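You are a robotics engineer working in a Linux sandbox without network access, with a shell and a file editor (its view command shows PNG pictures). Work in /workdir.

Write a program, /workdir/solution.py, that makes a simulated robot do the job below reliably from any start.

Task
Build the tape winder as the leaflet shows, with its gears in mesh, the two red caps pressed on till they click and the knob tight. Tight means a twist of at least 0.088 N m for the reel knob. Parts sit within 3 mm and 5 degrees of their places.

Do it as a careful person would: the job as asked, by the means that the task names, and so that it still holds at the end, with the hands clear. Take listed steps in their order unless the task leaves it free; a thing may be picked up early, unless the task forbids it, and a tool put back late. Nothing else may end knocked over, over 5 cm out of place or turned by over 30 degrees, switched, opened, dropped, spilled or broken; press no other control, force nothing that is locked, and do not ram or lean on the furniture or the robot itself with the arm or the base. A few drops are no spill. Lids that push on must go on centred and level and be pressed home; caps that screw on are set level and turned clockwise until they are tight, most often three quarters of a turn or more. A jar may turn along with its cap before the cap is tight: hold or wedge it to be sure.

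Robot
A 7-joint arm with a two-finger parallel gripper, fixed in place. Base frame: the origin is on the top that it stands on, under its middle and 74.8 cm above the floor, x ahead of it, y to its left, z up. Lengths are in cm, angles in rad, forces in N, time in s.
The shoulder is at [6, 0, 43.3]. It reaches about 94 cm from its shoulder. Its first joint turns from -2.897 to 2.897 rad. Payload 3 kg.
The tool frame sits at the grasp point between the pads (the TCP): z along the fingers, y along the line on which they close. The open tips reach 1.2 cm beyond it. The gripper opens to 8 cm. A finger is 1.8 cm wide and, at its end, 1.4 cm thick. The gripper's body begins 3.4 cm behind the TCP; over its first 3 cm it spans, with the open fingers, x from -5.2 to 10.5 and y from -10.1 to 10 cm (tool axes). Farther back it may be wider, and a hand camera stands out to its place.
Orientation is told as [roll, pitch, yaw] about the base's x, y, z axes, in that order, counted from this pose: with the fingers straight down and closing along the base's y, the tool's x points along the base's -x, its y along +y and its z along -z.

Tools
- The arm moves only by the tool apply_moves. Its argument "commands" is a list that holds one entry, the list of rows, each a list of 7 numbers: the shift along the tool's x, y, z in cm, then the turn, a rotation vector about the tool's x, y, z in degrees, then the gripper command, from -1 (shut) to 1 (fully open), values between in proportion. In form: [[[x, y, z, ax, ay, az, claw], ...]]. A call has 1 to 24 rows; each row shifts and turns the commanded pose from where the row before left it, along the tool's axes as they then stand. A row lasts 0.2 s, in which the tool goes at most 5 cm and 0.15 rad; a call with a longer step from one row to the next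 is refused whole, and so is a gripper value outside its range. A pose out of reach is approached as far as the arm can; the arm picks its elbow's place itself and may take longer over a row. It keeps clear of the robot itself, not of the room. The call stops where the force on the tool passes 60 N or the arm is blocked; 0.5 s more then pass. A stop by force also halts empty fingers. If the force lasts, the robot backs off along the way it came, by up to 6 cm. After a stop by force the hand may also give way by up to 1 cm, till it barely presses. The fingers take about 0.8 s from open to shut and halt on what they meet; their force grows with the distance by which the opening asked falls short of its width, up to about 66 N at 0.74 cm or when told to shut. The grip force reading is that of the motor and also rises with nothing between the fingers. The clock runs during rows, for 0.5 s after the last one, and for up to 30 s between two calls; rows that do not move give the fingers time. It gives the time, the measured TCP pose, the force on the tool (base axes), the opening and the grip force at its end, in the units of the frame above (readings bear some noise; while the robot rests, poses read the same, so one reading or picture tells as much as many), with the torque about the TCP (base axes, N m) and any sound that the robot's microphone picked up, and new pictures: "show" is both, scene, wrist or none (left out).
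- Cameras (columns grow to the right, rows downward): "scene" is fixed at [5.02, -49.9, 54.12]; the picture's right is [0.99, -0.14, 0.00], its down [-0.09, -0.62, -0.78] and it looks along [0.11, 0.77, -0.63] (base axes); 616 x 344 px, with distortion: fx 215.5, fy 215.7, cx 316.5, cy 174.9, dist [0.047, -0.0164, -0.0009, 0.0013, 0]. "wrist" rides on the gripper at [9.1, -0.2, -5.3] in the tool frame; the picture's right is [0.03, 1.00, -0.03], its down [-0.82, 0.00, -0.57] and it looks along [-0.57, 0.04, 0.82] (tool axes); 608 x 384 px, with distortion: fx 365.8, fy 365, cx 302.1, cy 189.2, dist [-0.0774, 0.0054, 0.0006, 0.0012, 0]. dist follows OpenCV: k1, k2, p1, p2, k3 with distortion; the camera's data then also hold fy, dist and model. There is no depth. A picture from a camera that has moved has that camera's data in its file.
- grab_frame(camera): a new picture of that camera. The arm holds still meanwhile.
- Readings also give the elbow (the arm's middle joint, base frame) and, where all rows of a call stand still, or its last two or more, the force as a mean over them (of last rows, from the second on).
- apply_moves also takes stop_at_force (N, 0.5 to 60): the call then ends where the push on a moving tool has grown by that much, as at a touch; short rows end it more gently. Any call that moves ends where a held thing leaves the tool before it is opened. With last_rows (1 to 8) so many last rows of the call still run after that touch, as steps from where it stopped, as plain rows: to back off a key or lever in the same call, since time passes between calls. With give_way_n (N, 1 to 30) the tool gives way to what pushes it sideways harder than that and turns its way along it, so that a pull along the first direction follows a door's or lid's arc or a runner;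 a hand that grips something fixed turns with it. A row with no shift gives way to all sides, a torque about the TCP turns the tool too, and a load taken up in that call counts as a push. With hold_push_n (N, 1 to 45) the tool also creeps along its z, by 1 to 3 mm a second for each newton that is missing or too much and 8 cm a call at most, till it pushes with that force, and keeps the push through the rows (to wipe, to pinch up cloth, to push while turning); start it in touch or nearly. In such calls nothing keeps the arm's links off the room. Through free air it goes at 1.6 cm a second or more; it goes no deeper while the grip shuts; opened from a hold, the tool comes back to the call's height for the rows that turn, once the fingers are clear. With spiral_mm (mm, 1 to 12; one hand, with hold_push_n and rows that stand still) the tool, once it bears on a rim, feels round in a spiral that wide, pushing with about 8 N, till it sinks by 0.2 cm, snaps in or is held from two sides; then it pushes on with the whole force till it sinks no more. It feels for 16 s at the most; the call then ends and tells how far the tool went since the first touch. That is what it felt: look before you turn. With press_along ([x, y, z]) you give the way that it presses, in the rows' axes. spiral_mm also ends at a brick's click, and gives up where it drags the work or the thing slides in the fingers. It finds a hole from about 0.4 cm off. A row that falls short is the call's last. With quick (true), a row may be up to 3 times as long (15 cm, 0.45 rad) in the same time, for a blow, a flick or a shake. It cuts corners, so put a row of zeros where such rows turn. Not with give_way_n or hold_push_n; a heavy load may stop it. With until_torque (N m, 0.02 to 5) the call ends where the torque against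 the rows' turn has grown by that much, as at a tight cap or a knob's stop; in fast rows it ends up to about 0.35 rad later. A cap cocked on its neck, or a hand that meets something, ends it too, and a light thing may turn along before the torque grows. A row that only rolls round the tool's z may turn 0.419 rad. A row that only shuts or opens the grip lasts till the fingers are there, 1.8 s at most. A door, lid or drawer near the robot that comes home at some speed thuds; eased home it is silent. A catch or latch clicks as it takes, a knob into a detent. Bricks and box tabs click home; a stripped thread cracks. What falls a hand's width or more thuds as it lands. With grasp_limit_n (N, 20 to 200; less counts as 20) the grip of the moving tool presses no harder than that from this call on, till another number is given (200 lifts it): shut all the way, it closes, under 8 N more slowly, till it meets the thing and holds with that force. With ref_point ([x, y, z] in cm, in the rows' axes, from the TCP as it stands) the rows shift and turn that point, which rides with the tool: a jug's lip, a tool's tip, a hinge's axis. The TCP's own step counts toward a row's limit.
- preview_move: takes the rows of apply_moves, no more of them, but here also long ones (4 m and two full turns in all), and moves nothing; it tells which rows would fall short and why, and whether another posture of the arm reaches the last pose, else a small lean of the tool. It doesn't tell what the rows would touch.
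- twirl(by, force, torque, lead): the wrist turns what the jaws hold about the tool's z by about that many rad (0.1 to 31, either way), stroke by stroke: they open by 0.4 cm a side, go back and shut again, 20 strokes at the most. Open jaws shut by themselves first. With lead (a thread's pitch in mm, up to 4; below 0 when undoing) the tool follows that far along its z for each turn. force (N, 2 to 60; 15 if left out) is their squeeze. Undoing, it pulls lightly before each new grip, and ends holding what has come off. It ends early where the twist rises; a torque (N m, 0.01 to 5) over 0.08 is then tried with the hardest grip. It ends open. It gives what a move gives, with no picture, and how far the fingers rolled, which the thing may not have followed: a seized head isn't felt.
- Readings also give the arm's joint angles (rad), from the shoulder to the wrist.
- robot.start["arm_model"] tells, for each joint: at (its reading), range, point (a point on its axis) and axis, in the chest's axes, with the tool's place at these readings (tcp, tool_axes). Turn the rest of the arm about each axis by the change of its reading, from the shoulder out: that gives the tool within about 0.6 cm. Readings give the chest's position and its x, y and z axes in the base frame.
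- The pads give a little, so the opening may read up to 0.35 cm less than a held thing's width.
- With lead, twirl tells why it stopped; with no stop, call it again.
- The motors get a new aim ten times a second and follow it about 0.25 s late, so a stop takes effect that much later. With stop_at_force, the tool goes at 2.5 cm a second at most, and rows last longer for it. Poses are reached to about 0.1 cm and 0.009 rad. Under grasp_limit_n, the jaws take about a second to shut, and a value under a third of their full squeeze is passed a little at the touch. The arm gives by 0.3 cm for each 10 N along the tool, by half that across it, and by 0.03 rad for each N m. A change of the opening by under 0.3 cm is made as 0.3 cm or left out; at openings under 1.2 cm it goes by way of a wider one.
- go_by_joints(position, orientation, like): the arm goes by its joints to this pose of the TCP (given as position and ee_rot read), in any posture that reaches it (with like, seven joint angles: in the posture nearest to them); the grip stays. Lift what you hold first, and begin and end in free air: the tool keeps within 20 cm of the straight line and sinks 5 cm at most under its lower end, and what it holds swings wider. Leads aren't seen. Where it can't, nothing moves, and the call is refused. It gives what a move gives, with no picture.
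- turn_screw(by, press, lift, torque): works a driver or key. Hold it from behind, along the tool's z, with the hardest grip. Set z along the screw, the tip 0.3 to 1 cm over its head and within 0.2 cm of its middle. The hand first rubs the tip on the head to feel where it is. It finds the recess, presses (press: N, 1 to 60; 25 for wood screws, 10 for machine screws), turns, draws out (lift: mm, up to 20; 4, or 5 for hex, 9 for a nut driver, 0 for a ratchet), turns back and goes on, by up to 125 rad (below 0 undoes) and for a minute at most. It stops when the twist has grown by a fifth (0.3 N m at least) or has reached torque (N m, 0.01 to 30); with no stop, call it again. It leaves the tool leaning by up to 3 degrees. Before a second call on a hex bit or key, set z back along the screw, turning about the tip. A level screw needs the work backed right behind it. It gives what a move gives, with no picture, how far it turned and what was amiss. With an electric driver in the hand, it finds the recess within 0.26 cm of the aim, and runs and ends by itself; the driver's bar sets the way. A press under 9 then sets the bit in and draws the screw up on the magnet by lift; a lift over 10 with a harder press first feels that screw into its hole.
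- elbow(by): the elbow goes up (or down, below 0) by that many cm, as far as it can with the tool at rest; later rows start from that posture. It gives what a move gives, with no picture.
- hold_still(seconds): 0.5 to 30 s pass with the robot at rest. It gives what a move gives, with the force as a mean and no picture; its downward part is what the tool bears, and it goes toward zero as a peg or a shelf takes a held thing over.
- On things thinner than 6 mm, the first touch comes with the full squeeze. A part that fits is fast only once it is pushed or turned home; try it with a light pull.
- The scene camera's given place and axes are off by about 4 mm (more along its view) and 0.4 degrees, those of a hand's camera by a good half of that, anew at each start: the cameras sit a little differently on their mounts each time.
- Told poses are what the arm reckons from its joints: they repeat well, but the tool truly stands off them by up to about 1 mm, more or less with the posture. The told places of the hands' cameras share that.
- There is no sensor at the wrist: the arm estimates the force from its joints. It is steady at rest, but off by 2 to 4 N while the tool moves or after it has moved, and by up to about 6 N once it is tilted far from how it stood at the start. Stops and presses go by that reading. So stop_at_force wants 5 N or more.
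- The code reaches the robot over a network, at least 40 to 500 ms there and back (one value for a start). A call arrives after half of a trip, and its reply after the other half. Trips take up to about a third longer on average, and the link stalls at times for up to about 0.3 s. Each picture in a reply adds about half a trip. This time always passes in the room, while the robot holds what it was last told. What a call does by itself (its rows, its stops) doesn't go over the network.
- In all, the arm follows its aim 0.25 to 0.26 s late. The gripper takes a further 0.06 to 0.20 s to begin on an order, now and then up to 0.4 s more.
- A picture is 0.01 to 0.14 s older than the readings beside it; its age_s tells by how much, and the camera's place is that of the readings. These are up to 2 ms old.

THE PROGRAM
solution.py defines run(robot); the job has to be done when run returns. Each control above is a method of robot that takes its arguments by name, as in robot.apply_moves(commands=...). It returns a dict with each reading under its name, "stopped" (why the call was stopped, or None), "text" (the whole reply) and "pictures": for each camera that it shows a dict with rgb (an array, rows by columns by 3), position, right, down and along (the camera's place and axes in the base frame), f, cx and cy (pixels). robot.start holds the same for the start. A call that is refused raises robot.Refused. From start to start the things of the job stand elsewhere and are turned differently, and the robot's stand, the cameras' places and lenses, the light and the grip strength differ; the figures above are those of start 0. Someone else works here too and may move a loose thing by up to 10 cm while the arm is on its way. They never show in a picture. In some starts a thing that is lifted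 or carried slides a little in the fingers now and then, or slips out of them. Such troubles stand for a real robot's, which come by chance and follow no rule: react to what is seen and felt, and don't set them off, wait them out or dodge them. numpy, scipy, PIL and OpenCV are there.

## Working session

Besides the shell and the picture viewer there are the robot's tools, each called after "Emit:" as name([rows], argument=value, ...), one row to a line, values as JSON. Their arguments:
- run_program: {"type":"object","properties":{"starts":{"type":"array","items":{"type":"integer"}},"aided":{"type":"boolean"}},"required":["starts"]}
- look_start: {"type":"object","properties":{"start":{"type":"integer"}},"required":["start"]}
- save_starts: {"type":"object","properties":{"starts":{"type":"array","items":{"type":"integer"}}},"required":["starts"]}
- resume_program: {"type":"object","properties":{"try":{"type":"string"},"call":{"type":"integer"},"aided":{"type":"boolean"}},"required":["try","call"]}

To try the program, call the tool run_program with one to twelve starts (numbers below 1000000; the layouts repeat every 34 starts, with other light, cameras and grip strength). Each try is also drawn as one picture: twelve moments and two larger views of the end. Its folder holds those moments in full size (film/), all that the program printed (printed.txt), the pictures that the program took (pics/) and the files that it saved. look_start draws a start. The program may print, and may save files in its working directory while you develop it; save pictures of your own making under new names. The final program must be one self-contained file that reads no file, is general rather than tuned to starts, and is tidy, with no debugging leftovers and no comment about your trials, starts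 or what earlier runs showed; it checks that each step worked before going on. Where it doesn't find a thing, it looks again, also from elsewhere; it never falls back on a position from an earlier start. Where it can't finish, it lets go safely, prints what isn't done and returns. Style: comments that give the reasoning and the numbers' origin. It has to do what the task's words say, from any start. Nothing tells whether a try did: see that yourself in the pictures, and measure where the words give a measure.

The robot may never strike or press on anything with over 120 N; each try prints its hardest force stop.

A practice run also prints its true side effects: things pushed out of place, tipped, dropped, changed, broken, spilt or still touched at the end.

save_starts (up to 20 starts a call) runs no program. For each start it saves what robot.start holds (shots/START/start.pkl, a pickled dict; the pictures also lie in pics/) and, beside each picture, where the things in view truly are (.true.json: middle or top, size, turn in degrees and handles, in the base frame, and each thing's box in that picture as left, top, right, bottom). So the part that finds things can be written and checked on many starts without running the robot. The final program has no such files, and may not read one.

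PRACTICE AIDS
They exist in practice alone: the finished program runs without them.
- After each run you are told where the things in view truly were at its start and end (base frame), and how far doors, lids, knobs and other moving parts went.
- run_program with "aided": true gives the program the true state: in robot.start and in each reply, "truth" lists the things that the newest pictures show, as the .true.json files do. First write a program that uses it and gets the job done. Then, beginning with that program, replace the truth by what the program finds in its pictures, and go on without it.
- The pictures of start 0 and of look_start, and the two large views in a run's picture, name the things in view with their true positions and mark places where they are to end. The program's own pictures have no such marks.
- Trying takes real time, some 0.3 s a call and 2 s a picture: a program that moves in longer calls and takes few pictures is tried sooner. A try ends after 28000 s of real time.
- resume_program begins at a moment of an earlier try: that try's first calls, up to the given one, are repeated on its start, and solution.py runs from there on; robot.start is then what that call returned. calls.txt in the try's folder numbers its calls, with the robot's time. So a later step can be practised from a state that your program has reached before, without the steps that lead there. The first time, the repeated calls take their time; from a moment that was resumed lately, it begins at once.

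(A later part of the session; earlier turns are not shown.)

```bash
cd /workdir && ls && wc -l src/* && cat src/h_job.py
```

```text
dev
pics
runs
shots
solution.py
src
start0
  132 src/a_geometry.py
  290 src/b_shapes.py
  100 src/c_fit.py
  156 src/d_find.py
  134 src/e_arm.py
  223 src/f_room.py
  152 src/g_parts.py
  454 src/h_job.py
 1641 total
# ---------------------------------------------------------------------------------------------
# The job
# ---------------------------------------------------------------------------------------------

TOUCH = 7           # N; the force reading is off by up to 4 N while the arm moves
GRIP = 40           # N; ample for these light, solid parts
TWIST = 0.12        # N m; the task's 0.088 and a margin
OVERVIEW = ((0, 2), (-17, 2), (-17, -12), (2, -12), (21, -12), (21, 2))     # in the base's frame
# Till they are fastened, the caps stop so far short on their snap bead and the knob on its thread.
SHORT = {CAP: 0.42, KNOB: 0.62}
PITCHES = (0, 0.2, -0.2, 0.4, -0.35, 0.6, 0.8)      # beyond these the camera or the block meets the bench


@dataclass
class Grasp:
    tool: Pose
    width: float
    detour: float       # how far it is from the grasp for mounting; 0 for that one
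    opening: float = 0
    before: Pose = None     # from where the fingers go in along their length
    joints: np.ndarray = None


def grasps(kind, part):
    """Yields the grasps on a part: the fingers along its axis, or pitched as the hand can be."""
    for number, grip in enumerate(kind.grips):
        for bearing in np.radians(grip.flats) if grip.flats else np.radians(range(0, 360, 15)) - part.pose.yaw:
            up = Z @ part.pose.R @ tool_axes(0, 0, bearing - np.pi / 2)
            plumb = np.arctan2(up[0], -up[2])       # the fingers' pitch when they lie along the axis
            if abs(up[1]) > (0.45 if part.pose.tilt < 0.6 else 0.14):
                continue
            for lean in [0] * int(abs(plumb) < 0.8) + [wrap(pitch - plumb) for pitch in PITCHES]:
                height = grip.tips * part.scale + max(TIP * np.cos(lean) + 0.9 * abs(np.sin(lean)), -0.3)
                tool = Pose(tool_axes(0, lean, bearing - np.pi / 2), [*np.multiply(grip.at, part.scale), height])
                yield Grasp(part.pose @ tool, grip.width * part.scale, abs(lean) + 0.4 * number)


class Builder:
    def __init__(self, robot):
        self.robot, self.arm = robot, Arm(robot)
        self.room = self.finder = None
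        self.surveys = 0

    # Getting to know the bench

    def find_base(self):
        """Finds the base, calibrates the hand camera on it and measures what is round it."""
        arm = self.arm
        room = self.room = Room(arm, Thing(BASE, spot_base(View(self.robot.start["pictures"]["scene"])), 1.0))
        _, back, height = room.bench.into(arm.pose.p)
        if back > 0:        # out from between the leaflet and the shelves
            arm.glide(Pose(arm.aim.R, room.bench.out([0, -2, height])))
        for _ in range(3):
            views = self.overview()
            for spin, slant in ((150, 0.5), (90, 0.8), (60, 0.2), (0, 0.6), (-20, 0.1), (-80, 0.5)):
                views.append(room.look_at(room.bench.out(3 * Z), 21, room.bench.yaw + np.radians(spin), slant, 2))
            base = calibrate(room.base, views)
            log("base", base.pose.p, np.degrees(base.pose.yaw), base.scale, support(base, views))  #DBG
            if support(base, views) > CONVINCING:
                break
            arm.mount = Pose()
            room.base = room.base.at(spot_base(views[0], room.bench.yaw, board_share=0.2))
            room.bench = room.base.pose
        else:
            raise Trouble("the winder's base is nowhere to be seen")
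        room.base, room.bench = base, Pose(turn(Z * base.pose.yaw), base.pose.p)
        room.board, board_colour = measure_board(views, room.bench)
        clarity, *leaflet = measure_leaflet(views, room.bench)
        if clarity > 0.15:
            room.leaflet, room.leaflet_width = leaflet
        log("leaflet", clarity, leaflet[0].p, leaflet[1])  #DBG
        self.finder = Finder(room, board_colour)
        self.finder.take_stock(views)

    def survey(self):
        """Looks over the whole bench again."""
        views = self.overview()
        self.measure_base(views)
        self.finder.take_stock(views)

    def overview(self):
        """Pictures of the whole bench, from somewhat other places each time."""
        room = self.room
        swung, farther = ((0, 0), (-0.7, 3), (0.5, 6))[self.surveys % 3]
        self.surveys += 1
        self.arm.jaws(8)
        return [room.look_at(room.bench.out([u, v, 0]), 30 + farther, room.bench.yaw + np.pi / 2 + swung, 0.35, 3)
                for u, v in OVERVIEW]

    def side_look(self):
        """A picture from about above the fingers' place. The hand is only shifted, not turned: what
        is measured from such a pair of pictures holds for the camera wherever that truly sits."""
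        here, room = self.arm.aim, self.room
        ahead = unit(np.cross(here.R[:, 1], Z))
        room.go_to_first([here.shifted(x * ahead + y * np.cross(Z, ahead) + rise * Z)
                          for x, y in ((4.5, 0), (3.5, 3.5), (3.5, -3.5), (0, 5), (0, -5), (-4, 0)) for rise in (0, 2, 4, 6)])
        return self.arm.look()

    # Taking a part

    def choose_grasp(self, kind, part, liked):
        """The clear grasp that is most like the tool axes `liked`. One from which the part can go
        straight on to its spindle comes first."""
        room, ranked = self.room, []
        for width, options in itertools.groupby(grasps(kind, part), lambda grasp: grasp.width):
            options = list(options)
            for spare in (1.4, 0.6):
                # Where the fingertips would meet the floor, the part is taken nearer to their ends.
                tips = box_points(finger_boxes(width + spare), 0.6)
                lifts = [max(0, 0.13 - (q[:, 2] - room.floor_under(q)).min())
                         for q in (grasp.tool.out(tips) for grasp in options)]
                tools = [grasp.tool.shifted(Z * lift) for grasp, lift in zip(options, lifts)]
                gaps = room.hand_gaps(tools, width + spare, target=part).T
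                for grasp, tool, lift, (fingers, _, body) in zip(options, tools, lifts, gaps):
                    own = box_gaps(tool.into(part.cloud), finger_boxes(width + 0.5)).min()
                    if fingers > 0.1 and body > 0.3 and own > 0 and lift < 0.45:
                        detour = grasp.detour + lift * (lift > 0.2)
                        cost = (20 * detour + 4 * bool(detour) + 10 * lift + tool.angle_to(Pose(liked))
                                - spare - 3 * min(fingers, 0.6) - 2 * min(body, 1.6))
                        ranked.append((cost, Grasp(tool, width, detour, width + spare)))
        ranked = [grasp for _, grasp in sorted(ranked, key=lambda t: t[0])]
        for k, joints in room.reachable([grasp.tool for grasp in ranked]):
            tool = ranked[k].tool
            before = tool @ Pose(p=Z * (tool.into(part.cloud)[:, 2].min() - TIP - 1.0))
            way = [tool, *(before.toward(room.raised(before, 5.5), share) for share in (0, 0.5, 1))]
            postures, reached = self.arm.linkage.postures(way, near=joints)
            fingers, _, body = room.hand_gaps(way, ranked[k].opening, target=part)
            if reached.all() and min(*fingers, *body, body[-1] - 1, *room.arm_gaps(postures) - 0.5) > 0.1:
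                return replace(ranked[k], before=before, joints=joints)
        raise Trouble("the fingers can't get at it")

    def approach(self, kind):
        """Goes over a loose part of that kind and measures it. Gives the part and a grasp on it."""
        arm, room = self.arm, self.room
        if all(known is not kind for known, _ in room.loose):
            self.survey()
        parts = [thing for known, thing in room.loose if known is kind]
        if not parts:
            raise Trouble("it is nowhere to be seen")
        part = min(parts, key=lambda thing: norm(thing.middle - room.base.middle))
        number, outward = room.loose.index((kind, part)), part.middle - SHOULDER
        grasp = self.choose_grasp(kind, part, tool_axes(0, 0, np.arctan2(outward[1], outward[0]) + 0.3))
        for _ in range(3):
            arm.jaws(grasp.opening)
            if not room.travel(room.raised(grasp.before, 5.5), grasp.joints):
                raise Trouble("there is no free way to it")
            views = [arm.look(), self.side_look()]
            was = part  #DBG
            rating, part = self.finder.measure(kind, views, part)
            log("  close", rating, part.middle, part.middle - was.middle, np.degrees(part.pose.tilt), "detour", grasp.detour); show(views, [part], room.winder)  #DBG
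            if rating < CONVINCING:
                raise Trouble("it no longer lies where it was seen")
            room.loose[number] = kind, part
            grasp = self.choose_grasp(kind, part, arm.aim.R)
            if grasp.tool.angle_to(arm.aim) < 0.3:
                break
        return part, grasp

    def take(self, kind, part, grasp):
        """Shuts the fingers on the part."""
        arm, room = self.arm, self.room
        back = -grasp.tool.R[:, 2]
        arm.jaws(grasp.opening)
        if not (room.travel(grasp.before, grasp.joints)
                and arm.ease(grasp.tool.shifted(0.5 * back), 2, stop_at_force=TOUCH)):
            raise Trouble("the fingers didn't get down round it")
        if not arm.ease(grasp.tool, 1, stop_at_force=TOUCH):
            arm.glide(arm.aim.shifted(0.1 * back))
        if kind is COIL:
            self.close_gently(grasp.width)
        else:
            arm.jaws(0, grasp_limit_n=GRIP)
        log("  grip", grasp.tool.into(arm.pose.p), arm.opening - grasp.width, arm.reply["gripper_force"])  #DBG
        if abs(arm.opening + 0.05 - grasp.width) > 0.35 or not arm.grips:
            raise Trouble("the fingers didn't close on it")
        room.loose.remove((kind, part))
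        middle = arm.pose.into(grasp.tool.p)
        room.held = part.at((arm.pose.inv() @ part.pose).shifted(-Y * middle[1]))     # the pads centre it

    def close_gently(self, width):
        """Closes the fingers till they first bear: the coil is soft, and under more than a few
        newtons it squashes and turns on edge. The jaws make no small moves, so each try is a fresh one."""
        for opening in width + np.arange(0.12, -0.3, -0.035):
            self.arm.jaws(width + 0.6, grasp_limit_n=200)
            self.arm.jaws(opening)
            log("  gently", opening - width, self.arm.opening - width, self.arm.reply["gripper_force"])  #DBG
            if self.arm.grips:
                return

    def put_down(self, kind):
        """Stands the held part on a free spot of the board, where it is easy to take. If the hand
        can't pitch so far, the part is let go as near to upright as it gets, and tips the rest."""
        arm, room = self.arm, self.room
        spots = room.bench.out(grid(np.arange(-24, 25, 2), np.arange(-14, 4, 2), 0)).reshape(-1, 3)
        cloud = np.vstack([thing.cloud for thing in room.things])
        free = norm((spots[:, None] - cloud)[..., :2]).min(1) * (room.floor_gaps(spots + Z) > 0.9)
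        merit = (np.minimum(free, 7) - 0.03 * norm(spots - arm.pose.p)
                 - 0.3 * np.maximum(abs(norm((spots - SHOULDER)[:, :2]) - 50) - 14, 0))
        upright = np.arctan2(room.held.pose.R[0, 2], -room.held.pose.R[2, 2])
        points, poses = np.vstack([room.held.cloud, box_points(finger_boxes(arm.opening), 3)]), []
        for pitch in dict.fromkeys(np.clip(upright, -0.5 * limit, limit) for limit in (1.0, 0.85, 0.7, 0.5, 0)):
            choice = [Pose(R, spot - R @ room.held.middle * [1, 1, 0] + Z * (0.5 - (points @ R[2]).min()))
                      for spot in spots[np.argsort(-merit)[:12:2]]
                      for R in (tool_axes(0, pitch, yaw) for yaw in np.radians(range(0, 360, 20)))]
            roomy = room.hand_gaps(choice, arm.opening)[2] > 0.9
            poses += sorted(itertools.compress(choice, roomy), key=arm.aim.angle_to)
        room.go_to_first(poses, 0.4)
        arm.glide(arm.aim.shifted(-0.6 * Z), 0.7, stop_at_force=TOUCH)
        part = self.let_go()
        log("  put down", part.middle, np.degrees(part.pose.tilt))  #DBG
        if part.pose.tilt < 0.7:
            part = part.around(part.middle, turn(Z * part.pose.yaw))
        room.loose.append((kind, part.at(part.pose.shifted(Z * (room.bench.p[2] - part.cloud[:, 2].min())))))

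    def let_go(self):
        """Opens the fingers a little and lifts them off. Gives the part as it was left."""
        arm, room = self.arm, self.room
        part = room.held and room.held.at(arm.pose @ room.held.pose)
        arm.jaws(arm.opening + 0.9)
        room.held = None
        arm.glide(arm.aim @ Pose(p=-2.5 * Z), 6)
        return part

    # Putting it on

    def seat(self, step):
        """Where the step's part is to be. Keyed parts and the idler go by how the gears stand."""
        base, spin = self.room.base, 0.0
        gears = [wrap(self.room.mounted[gear].pose.yaw - base.pose.yaw, np.pi / 2)
                 for gear in STEPS[:2] if gear in self.room.mounted]
        if step.kind is IDLER:
            # A gap has to face each neighbour's tooth, and turns against it by the ratio of their teeth.
            spin = (np.pi - np.angle(np.exp(20j * gears[0]) + np.exp(12j * gears[1]))) / 12
        elif step.kind in (CRANK, LOWER_FLANGE):
            spin = gears[step.kind is LOWER_FLANGE]
        return Pose(turn(Z * (base.pose.yaw + spin)), base.place([*step.pin, step.seat]))

    def is_home(self, step, part):
        """Whether the part is down on its spindle. The crank droops by 5 degrees till it has its cap."""
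        x, y, z = self.seat(step).into(part.pose.p)
        return np.hypot(x, y) < 0.3 and -0.3 < z < SHORT.get(step.kind, 0.3) and part.pose.tilt < 0.13

    def go_over(self, step):
        """Carries the part over its spindle. Gives by how much it is spun against its seat, which a
        part that looks the same again may be."""
        arm, room, kind = self.arm, self.room, step.kind
        seat, grip = self.seat(step), room.held.pose.inv()
        spins = np.radians(np.arange(0, 360, kind.period or 15))
        if not kind.period:
            spins = spins - np.arctan2(-grip.R[0, 1], grip.R[1, 1])
        spins = [Pose(turn(Z * spin)) for spin in spins]
        tools = [seat @ spin @ grip for spin in spins]
        fingers, _, body = room.hand_gaps(tools, arm.opening + 0.9)
        # Across the row of spindles the hand has the most room.
        liked = Pose(tool_axes(0, 0, room.base.pose.yaw + 0.05))
        costs = [liked.angle_to(tool) for tool in tools] - 8 * np.minimum(fingers, 0.5) - 8 * np.minimum(body, 0.2)
        order = [k for k in np.argsort(costs) if fingers[k] > -0.1 and body[k] > -0.3]
        log("  mount gaps", fingers[costs.argmin()], body[costs.argmin()], liked.angle_to(tools[costs.argmin()]))  #DBG
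        rise = (PIN_TOPS[step.pin] - step.seat) * room.base.scale + 1.2
        for k, joints in room.reachable([tools[k] for k in order]):
            if room.travel(tools[order[k]].shifted(rise * Z), joints):
                return spins[order[k]]
        raise Trouble("it can't be brought to its spindle as it is held")

    def measure_held(self, view):
        """Finds how the part now sits between the fingers. It may have slid down or swung on the pads."""
        room, tool = self.room, view.tool
        expected, found = room.held.at(tool @ room.held.pose), []
        for down, swung in itertools.product((0, 0.35, 0.7), (0, 0.2, -0.2)):
            guess = room.held.at(tool @ Pose(turn(Y * swung), Z * down) @ room.held.pose)
            part = fit(guess, [view], (0.06, 0.1, 0.1, 0.005, 0.05, 0.05), (9,) + COARSE_TO_FINE, axes=tool.R)
            found.append((support(part, [view]) - 0.03 * bool(down or swung), part))
        rating, part = max(found, key=lambda t: t[0])
        log("  held", rating, (part.middle - expected.middle) @ tool.R, np.degrees(turn_vector(part.pose.R @ expected.pose.R.T) @ tool.R), view.opening)  #DBG
        if rating < 0.25:       # the fingers hide and shade much of it
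            raise Trouble("it has shifted too far between the fingers")
        room.held = part.at(tool.inv() @ part.pose)

    def measure_base(self, views):
        """Brings up to date where the base stands, as the camera sees it with the hand turned as it
        is, and how the gears are turned. The base is light, and a part that goes on can nudge it."""
        room = self.room
        last = Pose(turn(Z * room.base.pose.yaw), [*room.base.pose.p[:2], room.bench.p[2]])

        def guesses():
            yield last, (5,) + FINE
            for shift in (0 * Z, *ring(0.6, 0)[::4, :3]):
                yield last.shifted(shift), FAR_TO_FINE[2:]
            yield spot_base(views[0], last.yaw, board_share=0), FAR_TO_FINE

        found = []
        for pose, reaches in guesses():
            room.move_base(pose)
            base = fit(room.base, views, (0.3, 0.3, 0.06, 0.002, 0.002, 0.02), reaches, room.mounted.values())
            room.move_base(base.pose)
            found.append((support(base, views, room.mounted.values()), base.pose))
            if found[-1][0] > CONVINCING:
                break
        rating, pose = max(found, key=lambda t: t[0])
        log("  base", rating, len(found), pose.p - last.p, np.degrees(turn_vector(pose.R @ last.R.T)))  #DBG
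        if rating < 0.25:       # the parts on it hide its clearest edges
            room.move_base(last)
            raise Trouble("the base isn't where it stood")
        room.move_base(pose)
        for step in STEPS[:2]:
            if step in room.mounted:
                gear = room.mounted[step]
                others = [thing for thing in room.winder if thing is not gear]
                gear = gear.at(Pose(turn(Z * gear.pose.yaw), self.seat(step).p))
                room.mounted[step] = fit(gear, views, (0.03, 0.03, 0.03, 0.005, 0.005, 0.1), others=others)
                log("  gear", np.degrees(wrap(room.mounted[step].pose.yaw - pose.yaw, np.pi / 2)), support(room.mounted[step], views, others))  #DBG

    def lower(self, step, goal):
        """Lowers the held part till its foot is at the goal. Where it catches on the way it is
        stirred, at first by little: once the spindle is in its bore, it drags the base along."""
        arm, room = self.arm, self.room
        tool = goal @ room.held.pose.inv()
        tip = (PIN_TOPS[step.pin] - step.seat) * room.base.scale
        arm.glide(tool.shifted(Z * (tip + 0.8)), 1, stop_at_force=TOUCH)
        for rise in (0.5, 0.2):
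            arm.ease(tool.shifted(Z * (tip + rise)), 0.75, stop_at_force=TOUCH)
        log("  over", arm.pose.p - tool.p - Z * tip)  #DBG
        arm.ease(tool.shifted(-0.2 * Z), 0.75, stop_at_force=TOUCH)
        for radius in (0.12, 0.2, 0.28, 0.36, 0):
            log("  down", arm.pose.p - tool.p, arm.reply["wrist_force"], arm.opening, arm.reply["gripper_force"])  #DBG
            if arm.pose.p[2] - tool.p[2] < SHORT.get(step.kind, 0.3):
                return
            if not radius or arm.opening < 0.6:
                raise Trouble("it doesn't go down on its spindle")
            arm.stir(radius, 0.14 * bool(step.kind.period), TOUCH)

    def press_cap(self, goal):
        """Presses on the cap with the shut fingertips till it clicks."""
        arm = self.arm
        top = goal.p + Z * (CAP.shape.height * self.room.base.scale + TIP)
        arm.jaws(0)
        arm.ease(Pose(arm.aim.R, top + 0.8 * Z), 3)
        arm.ease(Pose(arm.aim.R, top - 0.3 * Z), 0.75, stop_at_force=TOUCH)
        # The arm yields 3 mm for each 10 N, and a push fit takes 42 N at the most.
        for _ in range(9):
            log("  press", arm.pose.p - top, arm.reply["wrist_force"], arm.sounds.split())  #DBG
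            if "snap" in arm.sounds or abs(arm.reply["wrist_force"][2]) > 49:
                break
            arm.glide(arm.aim.shifted(-0.2 * Z), 0.5)
        arm.glide(Pose(arm.aim.R, top + 2 * Z), 4)
        if "snap" not in arm.sounds:
            raise Trouble("it didn't click")

    def tighten(self, goal):
        arm = self.arm
        for _ in range(8):
            arm.note(self.robot.twirl(by=12.6, force=20, torque=TWIST, lead=1.0))
            arm.aim = arm.pose
            log("  twirl", arm.pose.out(self.room.held.pose.p) - goal.p, arm.reply["text"])  #DBG
            if arm.reply["stopped"]:
                return

    def check(self, step, goal):
        """Sees that the part sits on its seat, and notes it as mounted."""
        room = self.room
        views = [self.arm.look(), self.side_look()]
        room.mounted[step] = Thing(step.kind.shape, goal, room.base.scale)
        try:
            self.measure_base(views)
        finally:
            part = room.mounted.pop(step)
        fits = [fit(part.at(part.pose @ Pose(turn(Z * spin))), views, (0.05, 0.05, 0.3, 0.05, 0.05, 0.1),
                    others=room.winder) for spin in (0, 0.13, -0.13)]
        rating, part = max(((support(part, views, room.winder), part) for part in fits), key=lambda t: t[0])
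        log("  check", rating, self.seat(step).into(part.pose.p), np.degrees(part.pose.tilt)); show(views, [part], room.winder)  #DBG
        if rating < CONVINCING or not self.is_home(step, part):
            raise Trouble("it doesn't sit on its seat")
        room.mounted[step] = part

    def put_on(self, step):
        """Brings the held part down on its spindle and gives its pose there."""
        arm, room = self.arm, self.room
        spin = self.go_over(step)
        above, posture = arm.aim, arm.joints
        views = [self.side_look()]
        if not room.travel(above, posture):
            raise Trouble("there is no free way to its spindle")
        views.append(arm.look())
        self.measure_held(views[1])
        for view in views:
            view.held = room.held.at(view.tool @ room.held.pose)
        self.measure_base(views)
        show(views[:1], [room.base], room.winder); show(views[1:], [room.base, views[1].held], room.winder)  #DBG
        goal = self.seat(step) @ spin
        self.lower(step, goal)
        return goal

    def mount(self, step):
        """Does one step of the leaflet. Its part may lie anywhere, even on its seat already."""
        room, kind = self.room, step.kind
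        for _ in range(5):
            part, grasp = self.approach(kind)
            self.take(kind, part, grasp)
            if self.is_home(step, part):
                break
            self.arm.glide(grasp.before, 6)
            if not grasp.detour:
                break
            self.put_down(kind)
        else:
            raise Trouble("it can't be stood up")
        goal = part.pose if self.is_home(step, part) else self.put_on(step)
        if kind is KNOB:
            self.tighten(goal)
        self.let_go()
        if kind is CAP:
            self.press_cap(goal)
        self.check(step, goal)

    def free_hand(self, kind):
        """Gets the hand empty and clear, wherever it is."""
        arm, room = self.arm, self.room
        if room.held and arm.opening > 0.6:
            try:
                self.put_down(kind)
                return
            except Trouble:     # then it is set down right here
                arm.glide(arm.aim.shifted(-Z * (arm.aim.p[2] - room.bench.p[2]) * arm.grips), 2, stop_at_force=TOUCH)
        self.let_go()

    def do(self, step):
        """Does the step, with a fresh look at the whole bench after each mishap. Tells whether it is done."""
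        self.arm.sounds = ""
        for attempt in range(7):
            log(step.kind.name); checkpoint(self)  #DBG
            try:
                if attempt:
                    self.survey()
                self.mount(step)
                return True
            except Trouble as trouble:
                print(f"{step.kind.name}: {trouble}")
                log("TROUBLE", trouble, self.arm.opening)  #DBG
                self.free_hand(step.kind)
        return False

    def build(self):
        """Gives the steps that are left undone."""
        try:
            self.find_base()
        except Trouble as trouble:
            print(trouble)
            return STEPS
        return list(itertools.dropwhile(self.do, STEPS))


def run(robot):
    undone = Builder(robot).build()
    print("Not mounted: " + ", ".join(step.kind.name for step in undone) if undone else "The winder is built.")
```

```bash
cd /workdir && cat src/a_geometry.py src/b_shapes.py
```

```text
"""Builds the tape winder as its leaflet shows.

The hand camera is calibrated on the winder's base. Every part is then found by its colour,
measured by fitting its drawing to the edges in the pictures, taken, measured again between the
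fingers and lowered on to its spindle under a force stop. Units are cm, rad and N.
"""
import itertools
from dataclasses import dataclass, replace

import cv2
import numpy as np
from scipy.spatial.transform import Rotation

# ---------------------------------------------------------------------------------------------
# Poses and pictures
# ---------------------------------------------------------------------------------------------

X, Y, Z = np.eye(3)
FINGERS_DOWN = np.diag([-1.0, 1.0, -1.0])   # the tool's axes at roll = pitch = yaw = 0


def turn(vector):
    return Rotation.from_rotvec(vector).as_matrix()


def turn_vector(matrix):
    return Rotation.from_matrix(matrix).as_rotvec()


def tool_axes(roll, pitch, yaw):
    return Rotation.from_euler("xyz", [roll, pitch, yaw]).as_matrix() @ FINGERS_DOWN


def norm(v):
    return np.linalg.norm(v, axis=-1)


def unit(v):
    return v / np.maximum(norm(v), 1e-12)[..., None]


def wrap(angle, period=2 * np.pi):
    return (angle + period / 2) % period - period / 2


class Pose:
    """A frame: its axes are the columns of R, its origin is p."""

    def __init__(self, R=np.eye(3), p=(0, 0, 0)):
        self.R, self.p = np.array(R, float), np.array(p, float)

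    def __matmul__(self, other):
        return Pose(self.R @ other.R, self.R @ other.p + self.p)

    def inv(self):
        return Pose(self.R.T, -self.R.T @ self.p)

    def out(self, points):
        return np.asarray(points, float) @ self.R.T + self.p

    def into(self, points):
        return (np.asarray(points, float) - self.p) @ self.R

    def shifted(self, by):
        return Pose(self.R, self.p + by)

    def toward(self, other, share):
        swing = turn(share * turn_vector(other.R @ self.R.T))
        return Pose(swing @ self.R, self.p + share * (other.p - self.p))

    def angle_to(self, other):
        return norm(turn_vector(other.R @ self.R.T))

    @property
    def yaw(self):
        return np.arctan2(self.R[1, 0], self.R[0, 0])

    @property
    def tilt(self):
        return np.arccos(np.clip(self.R[2, 2], -1, 1))


class View:
    """A picture with its camera. `mount` is the camera's true pose in its told one; all views of
    the hand camera share that object, so that a calibration also corrects the earlier ones."""

    def __init__(self, picture, mount=Pose(), tool=None, opening=8.0):
        self.rgb = np.ascontiguousarray(picture["rgb"])
        self.image = cv2.GaussianBlur(self.rgb.astype(np.float32), (0, 0), 0.6)
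        axes = np.column_stack([picture["right"], picture["down"], picture["along"]])
        self.told = Pose(turn(turn_vector(axes)), picture["position"])
        self.focal = np.array([picture["f"], picture.get("fy", picture["f"])])
        self.middle = np.array([picture["cx"], picture["cy"]])
        self.dist = np.array(picture.get("dist", np.zeros(5)), float)
        self.mount, self.tool, self.opening = mount, tool, opening
        self.held = None        # the thing between the fingers, which hides what is behind it
        self.likenesses = {}

    @property
    def camera(self):
        return self.told @ self.mount

    def project(self, points):
        q = self.camera.into(points)
        depth = np.maximum(q[..., 2], 1e-2)
        x, y = q[..., 0] / depth, q[..., 1] / depth
        k1, k2, p1, p2, k3 = self.dist
        x, y = np.clip(x, -4, 4), np.clip(y, -4, 4)
        rr = np.minimum(x * x + y * y, 4.0)     # the lens model folds back outside the picture
        gain = 1 + rr * (k1 + rr * (k2 + rr * k3))
        bent = [x * gain + 2 * p1 * x * y + p2 * (rr + 2 * x * x),
                y * gain + 2 * p2 * x * y + p1 * (rr + 2 * y * y)]
        return np.stack(bent, -1) * self.focal + self.middle

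    def on_level(self, pixel, height):
        """The point at that height which the pixel shows."""
        lens = np.array([[self.focal[0], 0, self.middle[0]],
                         [0, self.focal[1], self.middle[1]], [0, 0, 1]])
        flat = cv2.undistortPoints(np.array([[pixel]], float), lens, self.dist)[0, 0]
        ray = self.camera.R @ [*flat, 1.0]
        return self.camera.p + ray * (height - self.camera.p[2]) / min(ray[2], -1e-3)

    def framed(self, pixels, border=3):
        return np.all((pixels > border) & (pixels < np.array(self.rgb.shape[1::-1]) - 1 - border), -1)


def sample(image, pixels, method=cv2.INTER_LINEAR):
    """The image's values at a table of pixel places."""
    pixels = pixels.astype(np.float32)
    return cv2.remap(image, pixels[..., 0], pixels[..., 1], method, borderMode=cv2.BORDER_REPLICATE)


# ---------------------------------------------------------------------------------------------
# Drawings: every thing is a stack of upright cylinders and prisms
# ---------------------------------------------------------------------------------------------

SPACING = 0.12      # between the points of an edge: about 3 pixels at working distance


def line(a, b, spacing=SPACING):
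    """Points along an edge. Each row holds the point and the edge's direction."""
    a, b = np.array(a, float), np.array(b, float)
    n = max(1, round(norm(b - a) / spacing))
    return np.c_[a + np.outer((np.arange(n) + 0.5) / n, b - a), np.tile(unit(b - a), (n, 1))]


def loop(corners, z, spacing=SPACING):
    return np.vstack([line([*a, z], [*b, z], spacing) for a, b in zip(corners, np.roll(corners, -1, 0))])


def ring(radius, z, at=(0, 0)):
    a = np.linspace(0, 2 * np.pi, int(2 * np.pi * radius / SPACING) + 1, endpoint=False)
    c, s = np.cos(a), np.sin(a)
    return np.c_[at[0] + radius * c, at[1] + radius * s, 0 * a + z, -s, c, 0 * a]


def oblong(x0, x1, half_width):
    return np.array([[x0, -half_width], [x1, -half_width], [x1, half_width], [x0, half_width]])


def square(side):
    return oblong(-side / 2, side / 2, side / 2)


def teeth(count):
    """Outline of a gear of module 2.5 mm with a tooth on its x axis."""
    pitch = 0.125 * count
    flank = [(r, np.arcsin(width / 2 / r))
             for r, width in ((pitch - 0.315, 0.42), (pitch, 0.34), (pitch + 0.247, 0.125))]
    tooth = [(r, -a) for r, a in flank] + flank[::-1]
    return np.array([[r * np.cos(a + at), r * np.sin(a + at)]
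                     for at in np.arange(count) * 2 * np.pi / count for r, a in tooth])


class Cylinder:
    SKIN = 0.012    # taken off in sight tests, so that a solid doesn't hide its own visible edges

    def __init__(self, radius, z0, z1, at=(0, 0)):
        self.radius, self.z0, self.z1, self.at = radius, z0, z1, np.array(at, float)
        self.rims = np.vstack([ring(radius, z0, at), ring(radius, z1, at)])

    def edges(self, eye):
        away = eye[:2] - self.at
        if norm(away) < 1.05 * self.radius:
            return self.rims
        grazing = np.arctan2(away[1], away[0]) + np.array([-1, 1]) * np.arccos(self.radius / norm(away))
        sides = self.at + self.radius * np.c_[np.cos(grazing), np.sin(grazing)]
        return np.vstack([self.rims] + [line([*q, self.z0], [*q, self.z1]) for q in sides])

    def span(self, points, eye):
        """From which share to which the lines from the points to the eye run in the cylinder."""
        start, way = points[:, :2] - self.at, eye - points
        aa = np.maximum((way[:, :2] ** 2).sum(1), 1e-12)
        nearest = -(start * way[:, :2]).sum(1) / aa
        half = np.sqrt(np.maximum(nearest ** 2 - ((start ** 2).sum(1) - (self.radius - self.SKIN) ** 2) / aa, 0))
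        rise = np.where(abs(way[:, 2]) < 1e-9, 1e-9, way[:, 2])
        faces = (np.array([[self.z0 + self.SKIN], [self.z1 - self.SKIN]]) - points[:, 2]) / rise
        return (np.maximum(np.maximum(nearest - half, faces.min(0)), 0),
                np.minimum(np.minimum(nearest + half, faces.max(0)), 1))

    def hides(self, points, eye):
        enter, leave = self.span(points, eye)
        return leave > enter


class Prism(Cylinder):
    """Its outline has one radius in each direction from its middle."""

    def __init__(self, corners, z0, z1, spacing=SPACING):
        at = corners.mean(0)
        super().__init__(norm(corners - at).max(), z0, z1, at)
        self.corners = corners
        self.rims = np.vstack([loop(corners, z0, spacing), loop(corners, z1, spacing)])
        self.uprights = np.array([line([*q, z0], [*q, z1], 1.5 * spacing) for q in corners])
        sides = unit(np.roll(corners, -1, 0) - corners)
        self.after = np.c_[sides[:, 1], -sides[:, 0]]       # outward normals beside each corner
        self.before = np.roll(self.after, 1, 0)
        outline = loop(corners, 0, 0.02)[:, :2] - at
        bearings = np.arctan2(outline[:, 1], outline[:, 0])
        self.bearings, self.radii = np.sort(bearings), norm(outline)[np.argsort(bearings)]

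    def edges(self, eye):
        away = eye[:2] - self.corners
        sharp = (self.before * self.after).sum(1) < 0.3
        grazed = (self.before * away).sum(1) * (self.after * away).sum(1) < 0
        return np.vstack([self.rims, self.uprights[sharp | grazed].reshape(-1, 6)])

    def hides(self, points, eye):
        enter, leave = self.span(points, eye)
        hidden = leave > enter
        shares = np.linspace(enter[hidden], leave[hidden], 14, axis=1)[..., None]
        q = (points[hidden, None] + shares * (eye - points[hidden, None]))[..., :2] - self.at
        limit = np.interp(np.arctan2(q[..., 1], q[..., 0]), self.bearings, self.radii)
        hidden[hidden] = (norm(q) < limit - self.SKIN).any(1)
        return hidden


class Shape:
    """Solids, and marks on their faces such as the mouths of holes."""

    def __init__(self, solids, marks=()):
        self.solids, self.marks = solids, list(marks)
        self.height = max(s.z1 for s in solids)
        walls = np.vstack([np.c_[s.rims[:, :2], np.full(len(s.rims), z)] for s in solids
                           for z in np.linspace(s.z0, s.z1, int((s.z1 - s.z0) / 0.5) + 2)])
        self.cloud = walls[np.unique(np.round(walls / 0.3), axis=0, return_index=True)[1]]
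        self.middle = (self.cloud.max(0) + self.cloud.min(0)) / 2
        self.radius = norm((self.cloud - self.middle)[:, :2]).max()


@dataclass(eq=False)
class Thing:
    """A drawing at a place and a size."""
    shape: Shape
    pose: Pose
    scale: float

    def at(self, pose):
        return Thing(self.shape, pose, self.scale)

    def around(self, middle, R):
        """The thing with its middle there and these axes."""
        return self.at(Pose(R, middle - R @ self.shape.middle * self.scale))

    def flipped(self):
        return self.around(self.middle, self.pose.R @ turn(np.pi * X))

    def place(self, points):
        return self.pose.out(np.asarray(points) * self.scale)

    def local(self, points):
        return self.pose.into(points) / self.scale

    @property
    def cloud(self):
        return self.place(self.shape.cloud)

    @property
    def middle(self):
        return self.place(self.shape.middle)

    def hides(self, points, eye):
        points, eye = self.local(points), self.local(eye)
        return np.any([s.hides(points, eye) for s in self.shape.solids], 0)

    def seen_edges(self, view, others=()):
        """Points and directions of the edges that the view should show."""
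        eye = view.camera.p
        edges = np.vstack([s.edges(self.local(eye)) for s in self.shape.solids] + self.shape.marks)
        points, directions = self.place(edges[:, :3]), edges[:, 3:] @ self.pose.R.T
        seen = view.framed(view.project(points)) & ~behind_fingers(view, points)
        for thing in filter(None, (self, view.held, *others)):
            seen[seen] = ~thing.hides(points[seen], eye)
        return points[seen], directions[seen]

    def silhouette(self, view):
        mask = np.zeros(view.rgb.shape[:2], np.uint8)
        for solid in self.shape.solids:
            pixels = np.round(view.project(self.place(solid.rims[:, :3]))).astype(np.int32)
            cv2.fillConvexPoly(mask, cv2.convexHull(pixels), 1)
        return mask > 0


TIP = 1.2           # the fingertips reach so far beyond the TCP


def finger_boxes(opening):
    """Low and high corners, in the tool's frame, of boxes round the fingers. These are 1.8 by
    1.4 cm at their ends and thicken toward the hand."""
    boxes = []
    for z0, z1, half, thick in ((0.2, TIP, 0.9, 1.6), (-1.0, 0.2, 0.95, 2.1), (-3.4, -1.0, 1.05, 2.7)):
        inner, outer = opening / 2, opening / 2 + thick
        boxes += [[[-half, inner, z0], [half, outer, z1]], [[-half, -outer, z0], [half, -inner, z1]]]
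    return np.array(boxes)


def lines_cross(points, eye, boxes):
    """Which of the lines from the points to the eye run through one of the boxes."""
    way = (eye - points)[:, None, None]
    shares = (boxes - points[:, None, None]) / np.where(abs(way) < 1e-9, 1e-9, way)
    return (np.maximum(shares.min(2).max(-1), 0) < np.minimum(shares.max(2).min(-1), 1)).any(1)


def behind_fingers(view, points):
    # The millimetre of margin keeps the fingers' own outline from being taken for a part's.
    boxes = finger_boxes(view.opening) + [[-0.1], [0.1]]
    return lines_cross(view.tool.into(points), view.tool.into(view.camera.p), boxes)


# ---------------------------------------------------------------------------------------------
# The kit. Measured from close pictures and given for a base plate 20 cm long; all of it scales
# with the plate. The base's x runs from the crank to the roller, its y toward the leaflet.
# ---------------------------------------------------------------------------------------------

CRANK_PIN, IDLER_PIN, REEL_PIN, ROLLER_PIN = (-6.192, 0), (-2.13, 0), (0.93, 0), (7.609, -1.602)
PIN_TOPS = {CRANK_PIN: 5.75, IDLER_PIN: 3.35, REEL_PIN: 7.8, ROLLER_PIN: 6.55}
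PLATE_TOP = 1.4
BOARD_MIDDLE, BOARD_THICKNESS = np.array([0, -4.8, 0]), 0.82


def spindle(at, shoulder, tip_radius):
    return [Cylinder(0.776, 1.54, 1.57, at), Cylinder(0.394, 1.57, shoulder, at),
            Cylinder(tip_radius, shoulder + 0.1, PIN_TOPS[at] - 0.08, at)]


def bored(solids, *radii):
    return Shape(solids, [ring(r, z) for r in radii for z in (0, solids[-1].z1)])


def gear(count, height):
    return bored([Prism(teeth(count), 0, 0.985), Cylinder(1.045, 0.985, 2.39),
                  Prism(square(1.385), 2.39, height)], 0.43)


BASE = Shape([Prism(oblong(-9.969, 9.969, 4.418), 0.35, 1.325, 0.3),
              *spindle(CRANK_PIN, 5.0, 0.277), *spindle(IDLER_PIN, 2.59, 0.277), *spindle(REEL_PIN, 7.02, 0.25),
              Cylinder(0.693, 1.42, 3.77, ROLLER_PIN), Cylinder(0.394, 3.77, 6.48, ROLLER_PIN)])


@dataclass
class Grip:
    """Where the pads can bear on a part."""
    width: float
    tips: float         # height of the fingertips over its foot: 2 mm clear of what is under them
    flats: tuple = ()   # bearings in degrees along which the pads may close; any if there are none
    at: tuple = (0, 0)


@dataclass(eq=False)
class Kind:
    name: str
    colour: str
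    shape: Shape
    grips: list         # it is mounted by the first; the others serve to move it or to stand it up
    period: float = 0   # degrees of spin after which it is the same again; 0 if it is round
    two_faced: bool = False     # it may go on either way up


QUARTERS = (0, 90, 180, 270)
GAPS = tuple(range(15, 360, 30))    # across two gaps of a small gear, each pad bears on two teeth
LARGE_GEAR = Kind("large gear", "white", gear(20, 3.39),
                  [Grip(1.4, 2.55, QUARTERS), Grip(2.1, 1.2), Grip(5.45, 0.18)], 90)
REEL_GEAR = Kind("reel gear", "blue", gear(12, 3.99),
                 [Grip(1.4, 2.6, QUARTERS), Grip(2.1, 1.2), Grip(3.4, 0.18, GAPS)], 90)
IDLER = Kind("idler gear", "yellow", bored([Prism(teeth(12), 0, 0.985)], 0.43),
             [Grip(3.4, 0.18, GAPS)], 30, two_faced=True)
CAP = Kind("red cap", "red", Shape([Cylinder(0.746, 0, 1.04)], [ring(0.3, 0)]), [Grip(1.5, 0.18)])
CRANK = Kind("crank", "black",
             Shape([Cylinder(1.342, 0, 0.98), Prism(oblong(-3.66, -1.1, 0.63), 0, 0.75),
                    Cylinder(0.69, 1.05, 3.42, (-3.0, 0))], [loop(square(1.48), z) for z in (0, 0.98)]),
             [Grip(2.7, 0.18, (90, 270)), Grip(1.4, 1.6, at=(-3.0, 0))], 360)
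ROLLER = Kind("guide roller", "brass",
              bored([Cylinder(1.085, 0, 0.27), Cylinder(0.79, 0.27, 1.92), Cylinder(1.085, 1.92, 2.19)], 0.43),
              [Grip(2.2, 0.18)], two_faced=True)
LOWER_FLANGE = Kind("lower flange", "orange",
                    Shape([Cylinder(2.785, 0, 0.28), Cylinder(1.186, 0.28, 1.685)],
                          [loop(square(1.485), z) for z in (0, 1.685)]),
                    [Grip(2.4, 0.45), Grip(5.6, -0.3)], 90)
COIL = Kind("tape coil", "black", bored([Cylinder(2.39, 0, 1.335)], 1.25, 1.39),
            [Grip(4.8, 0.22)], two_faced=True)
UPPER_FLANGE = Kind("upper flange", "teal",
                    bored([Cylinder(2.785, 0, 0.28), Cylinder(0.975, 0.28, 1.28)], 0.425),
                    [Grip(2.0, 0.45), Grip(5.6, -0.3)])
KNOB = Kind("reel knob", "black", Shape([Cylinder(1.37, 0, 1.18)], [ring(0.3, 0)]), [Grip(2.8, 0.2)])
KINDS = (LARGE_GEAR, REEL_GEAR, IDLER, CAP, CRANK, ROLLER, LOWER_FLANGE, COIL, UPPER_FLANGE, KNOB)


@dataclass(eq=False)
class Step:
    kind: Kind
    pin: tuple
    seat: float         # height of the part's foot over the board once it is home


# The leaflet's pictures 2 to 10, in their order.
STEPS = (Step(LARGE_GEAR, CRANK_PIN, 1.6), Step(REEL_GEAR, REEL_PIN, 1.6),
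         Step(IDLER, IDLER_PIN, 1.6), Step(CAP, IDLER_PIN, 2.65),
         Step(ROLLER, ROLLER_PIN, 3.8), Step(CRANK, CRANK_PIN, 4.0), Step(CAP, CRANK_PIN, 5.05),
         Step(LOWER_FLANGE, REEL_PIN, 4.0), Step(COIL, REEL_PIN, 4.3),
         Step(UPPER_FLANGE, REEL_PIN, 5.7), Step(KNOB, REEL_PIN, 7.05))
```

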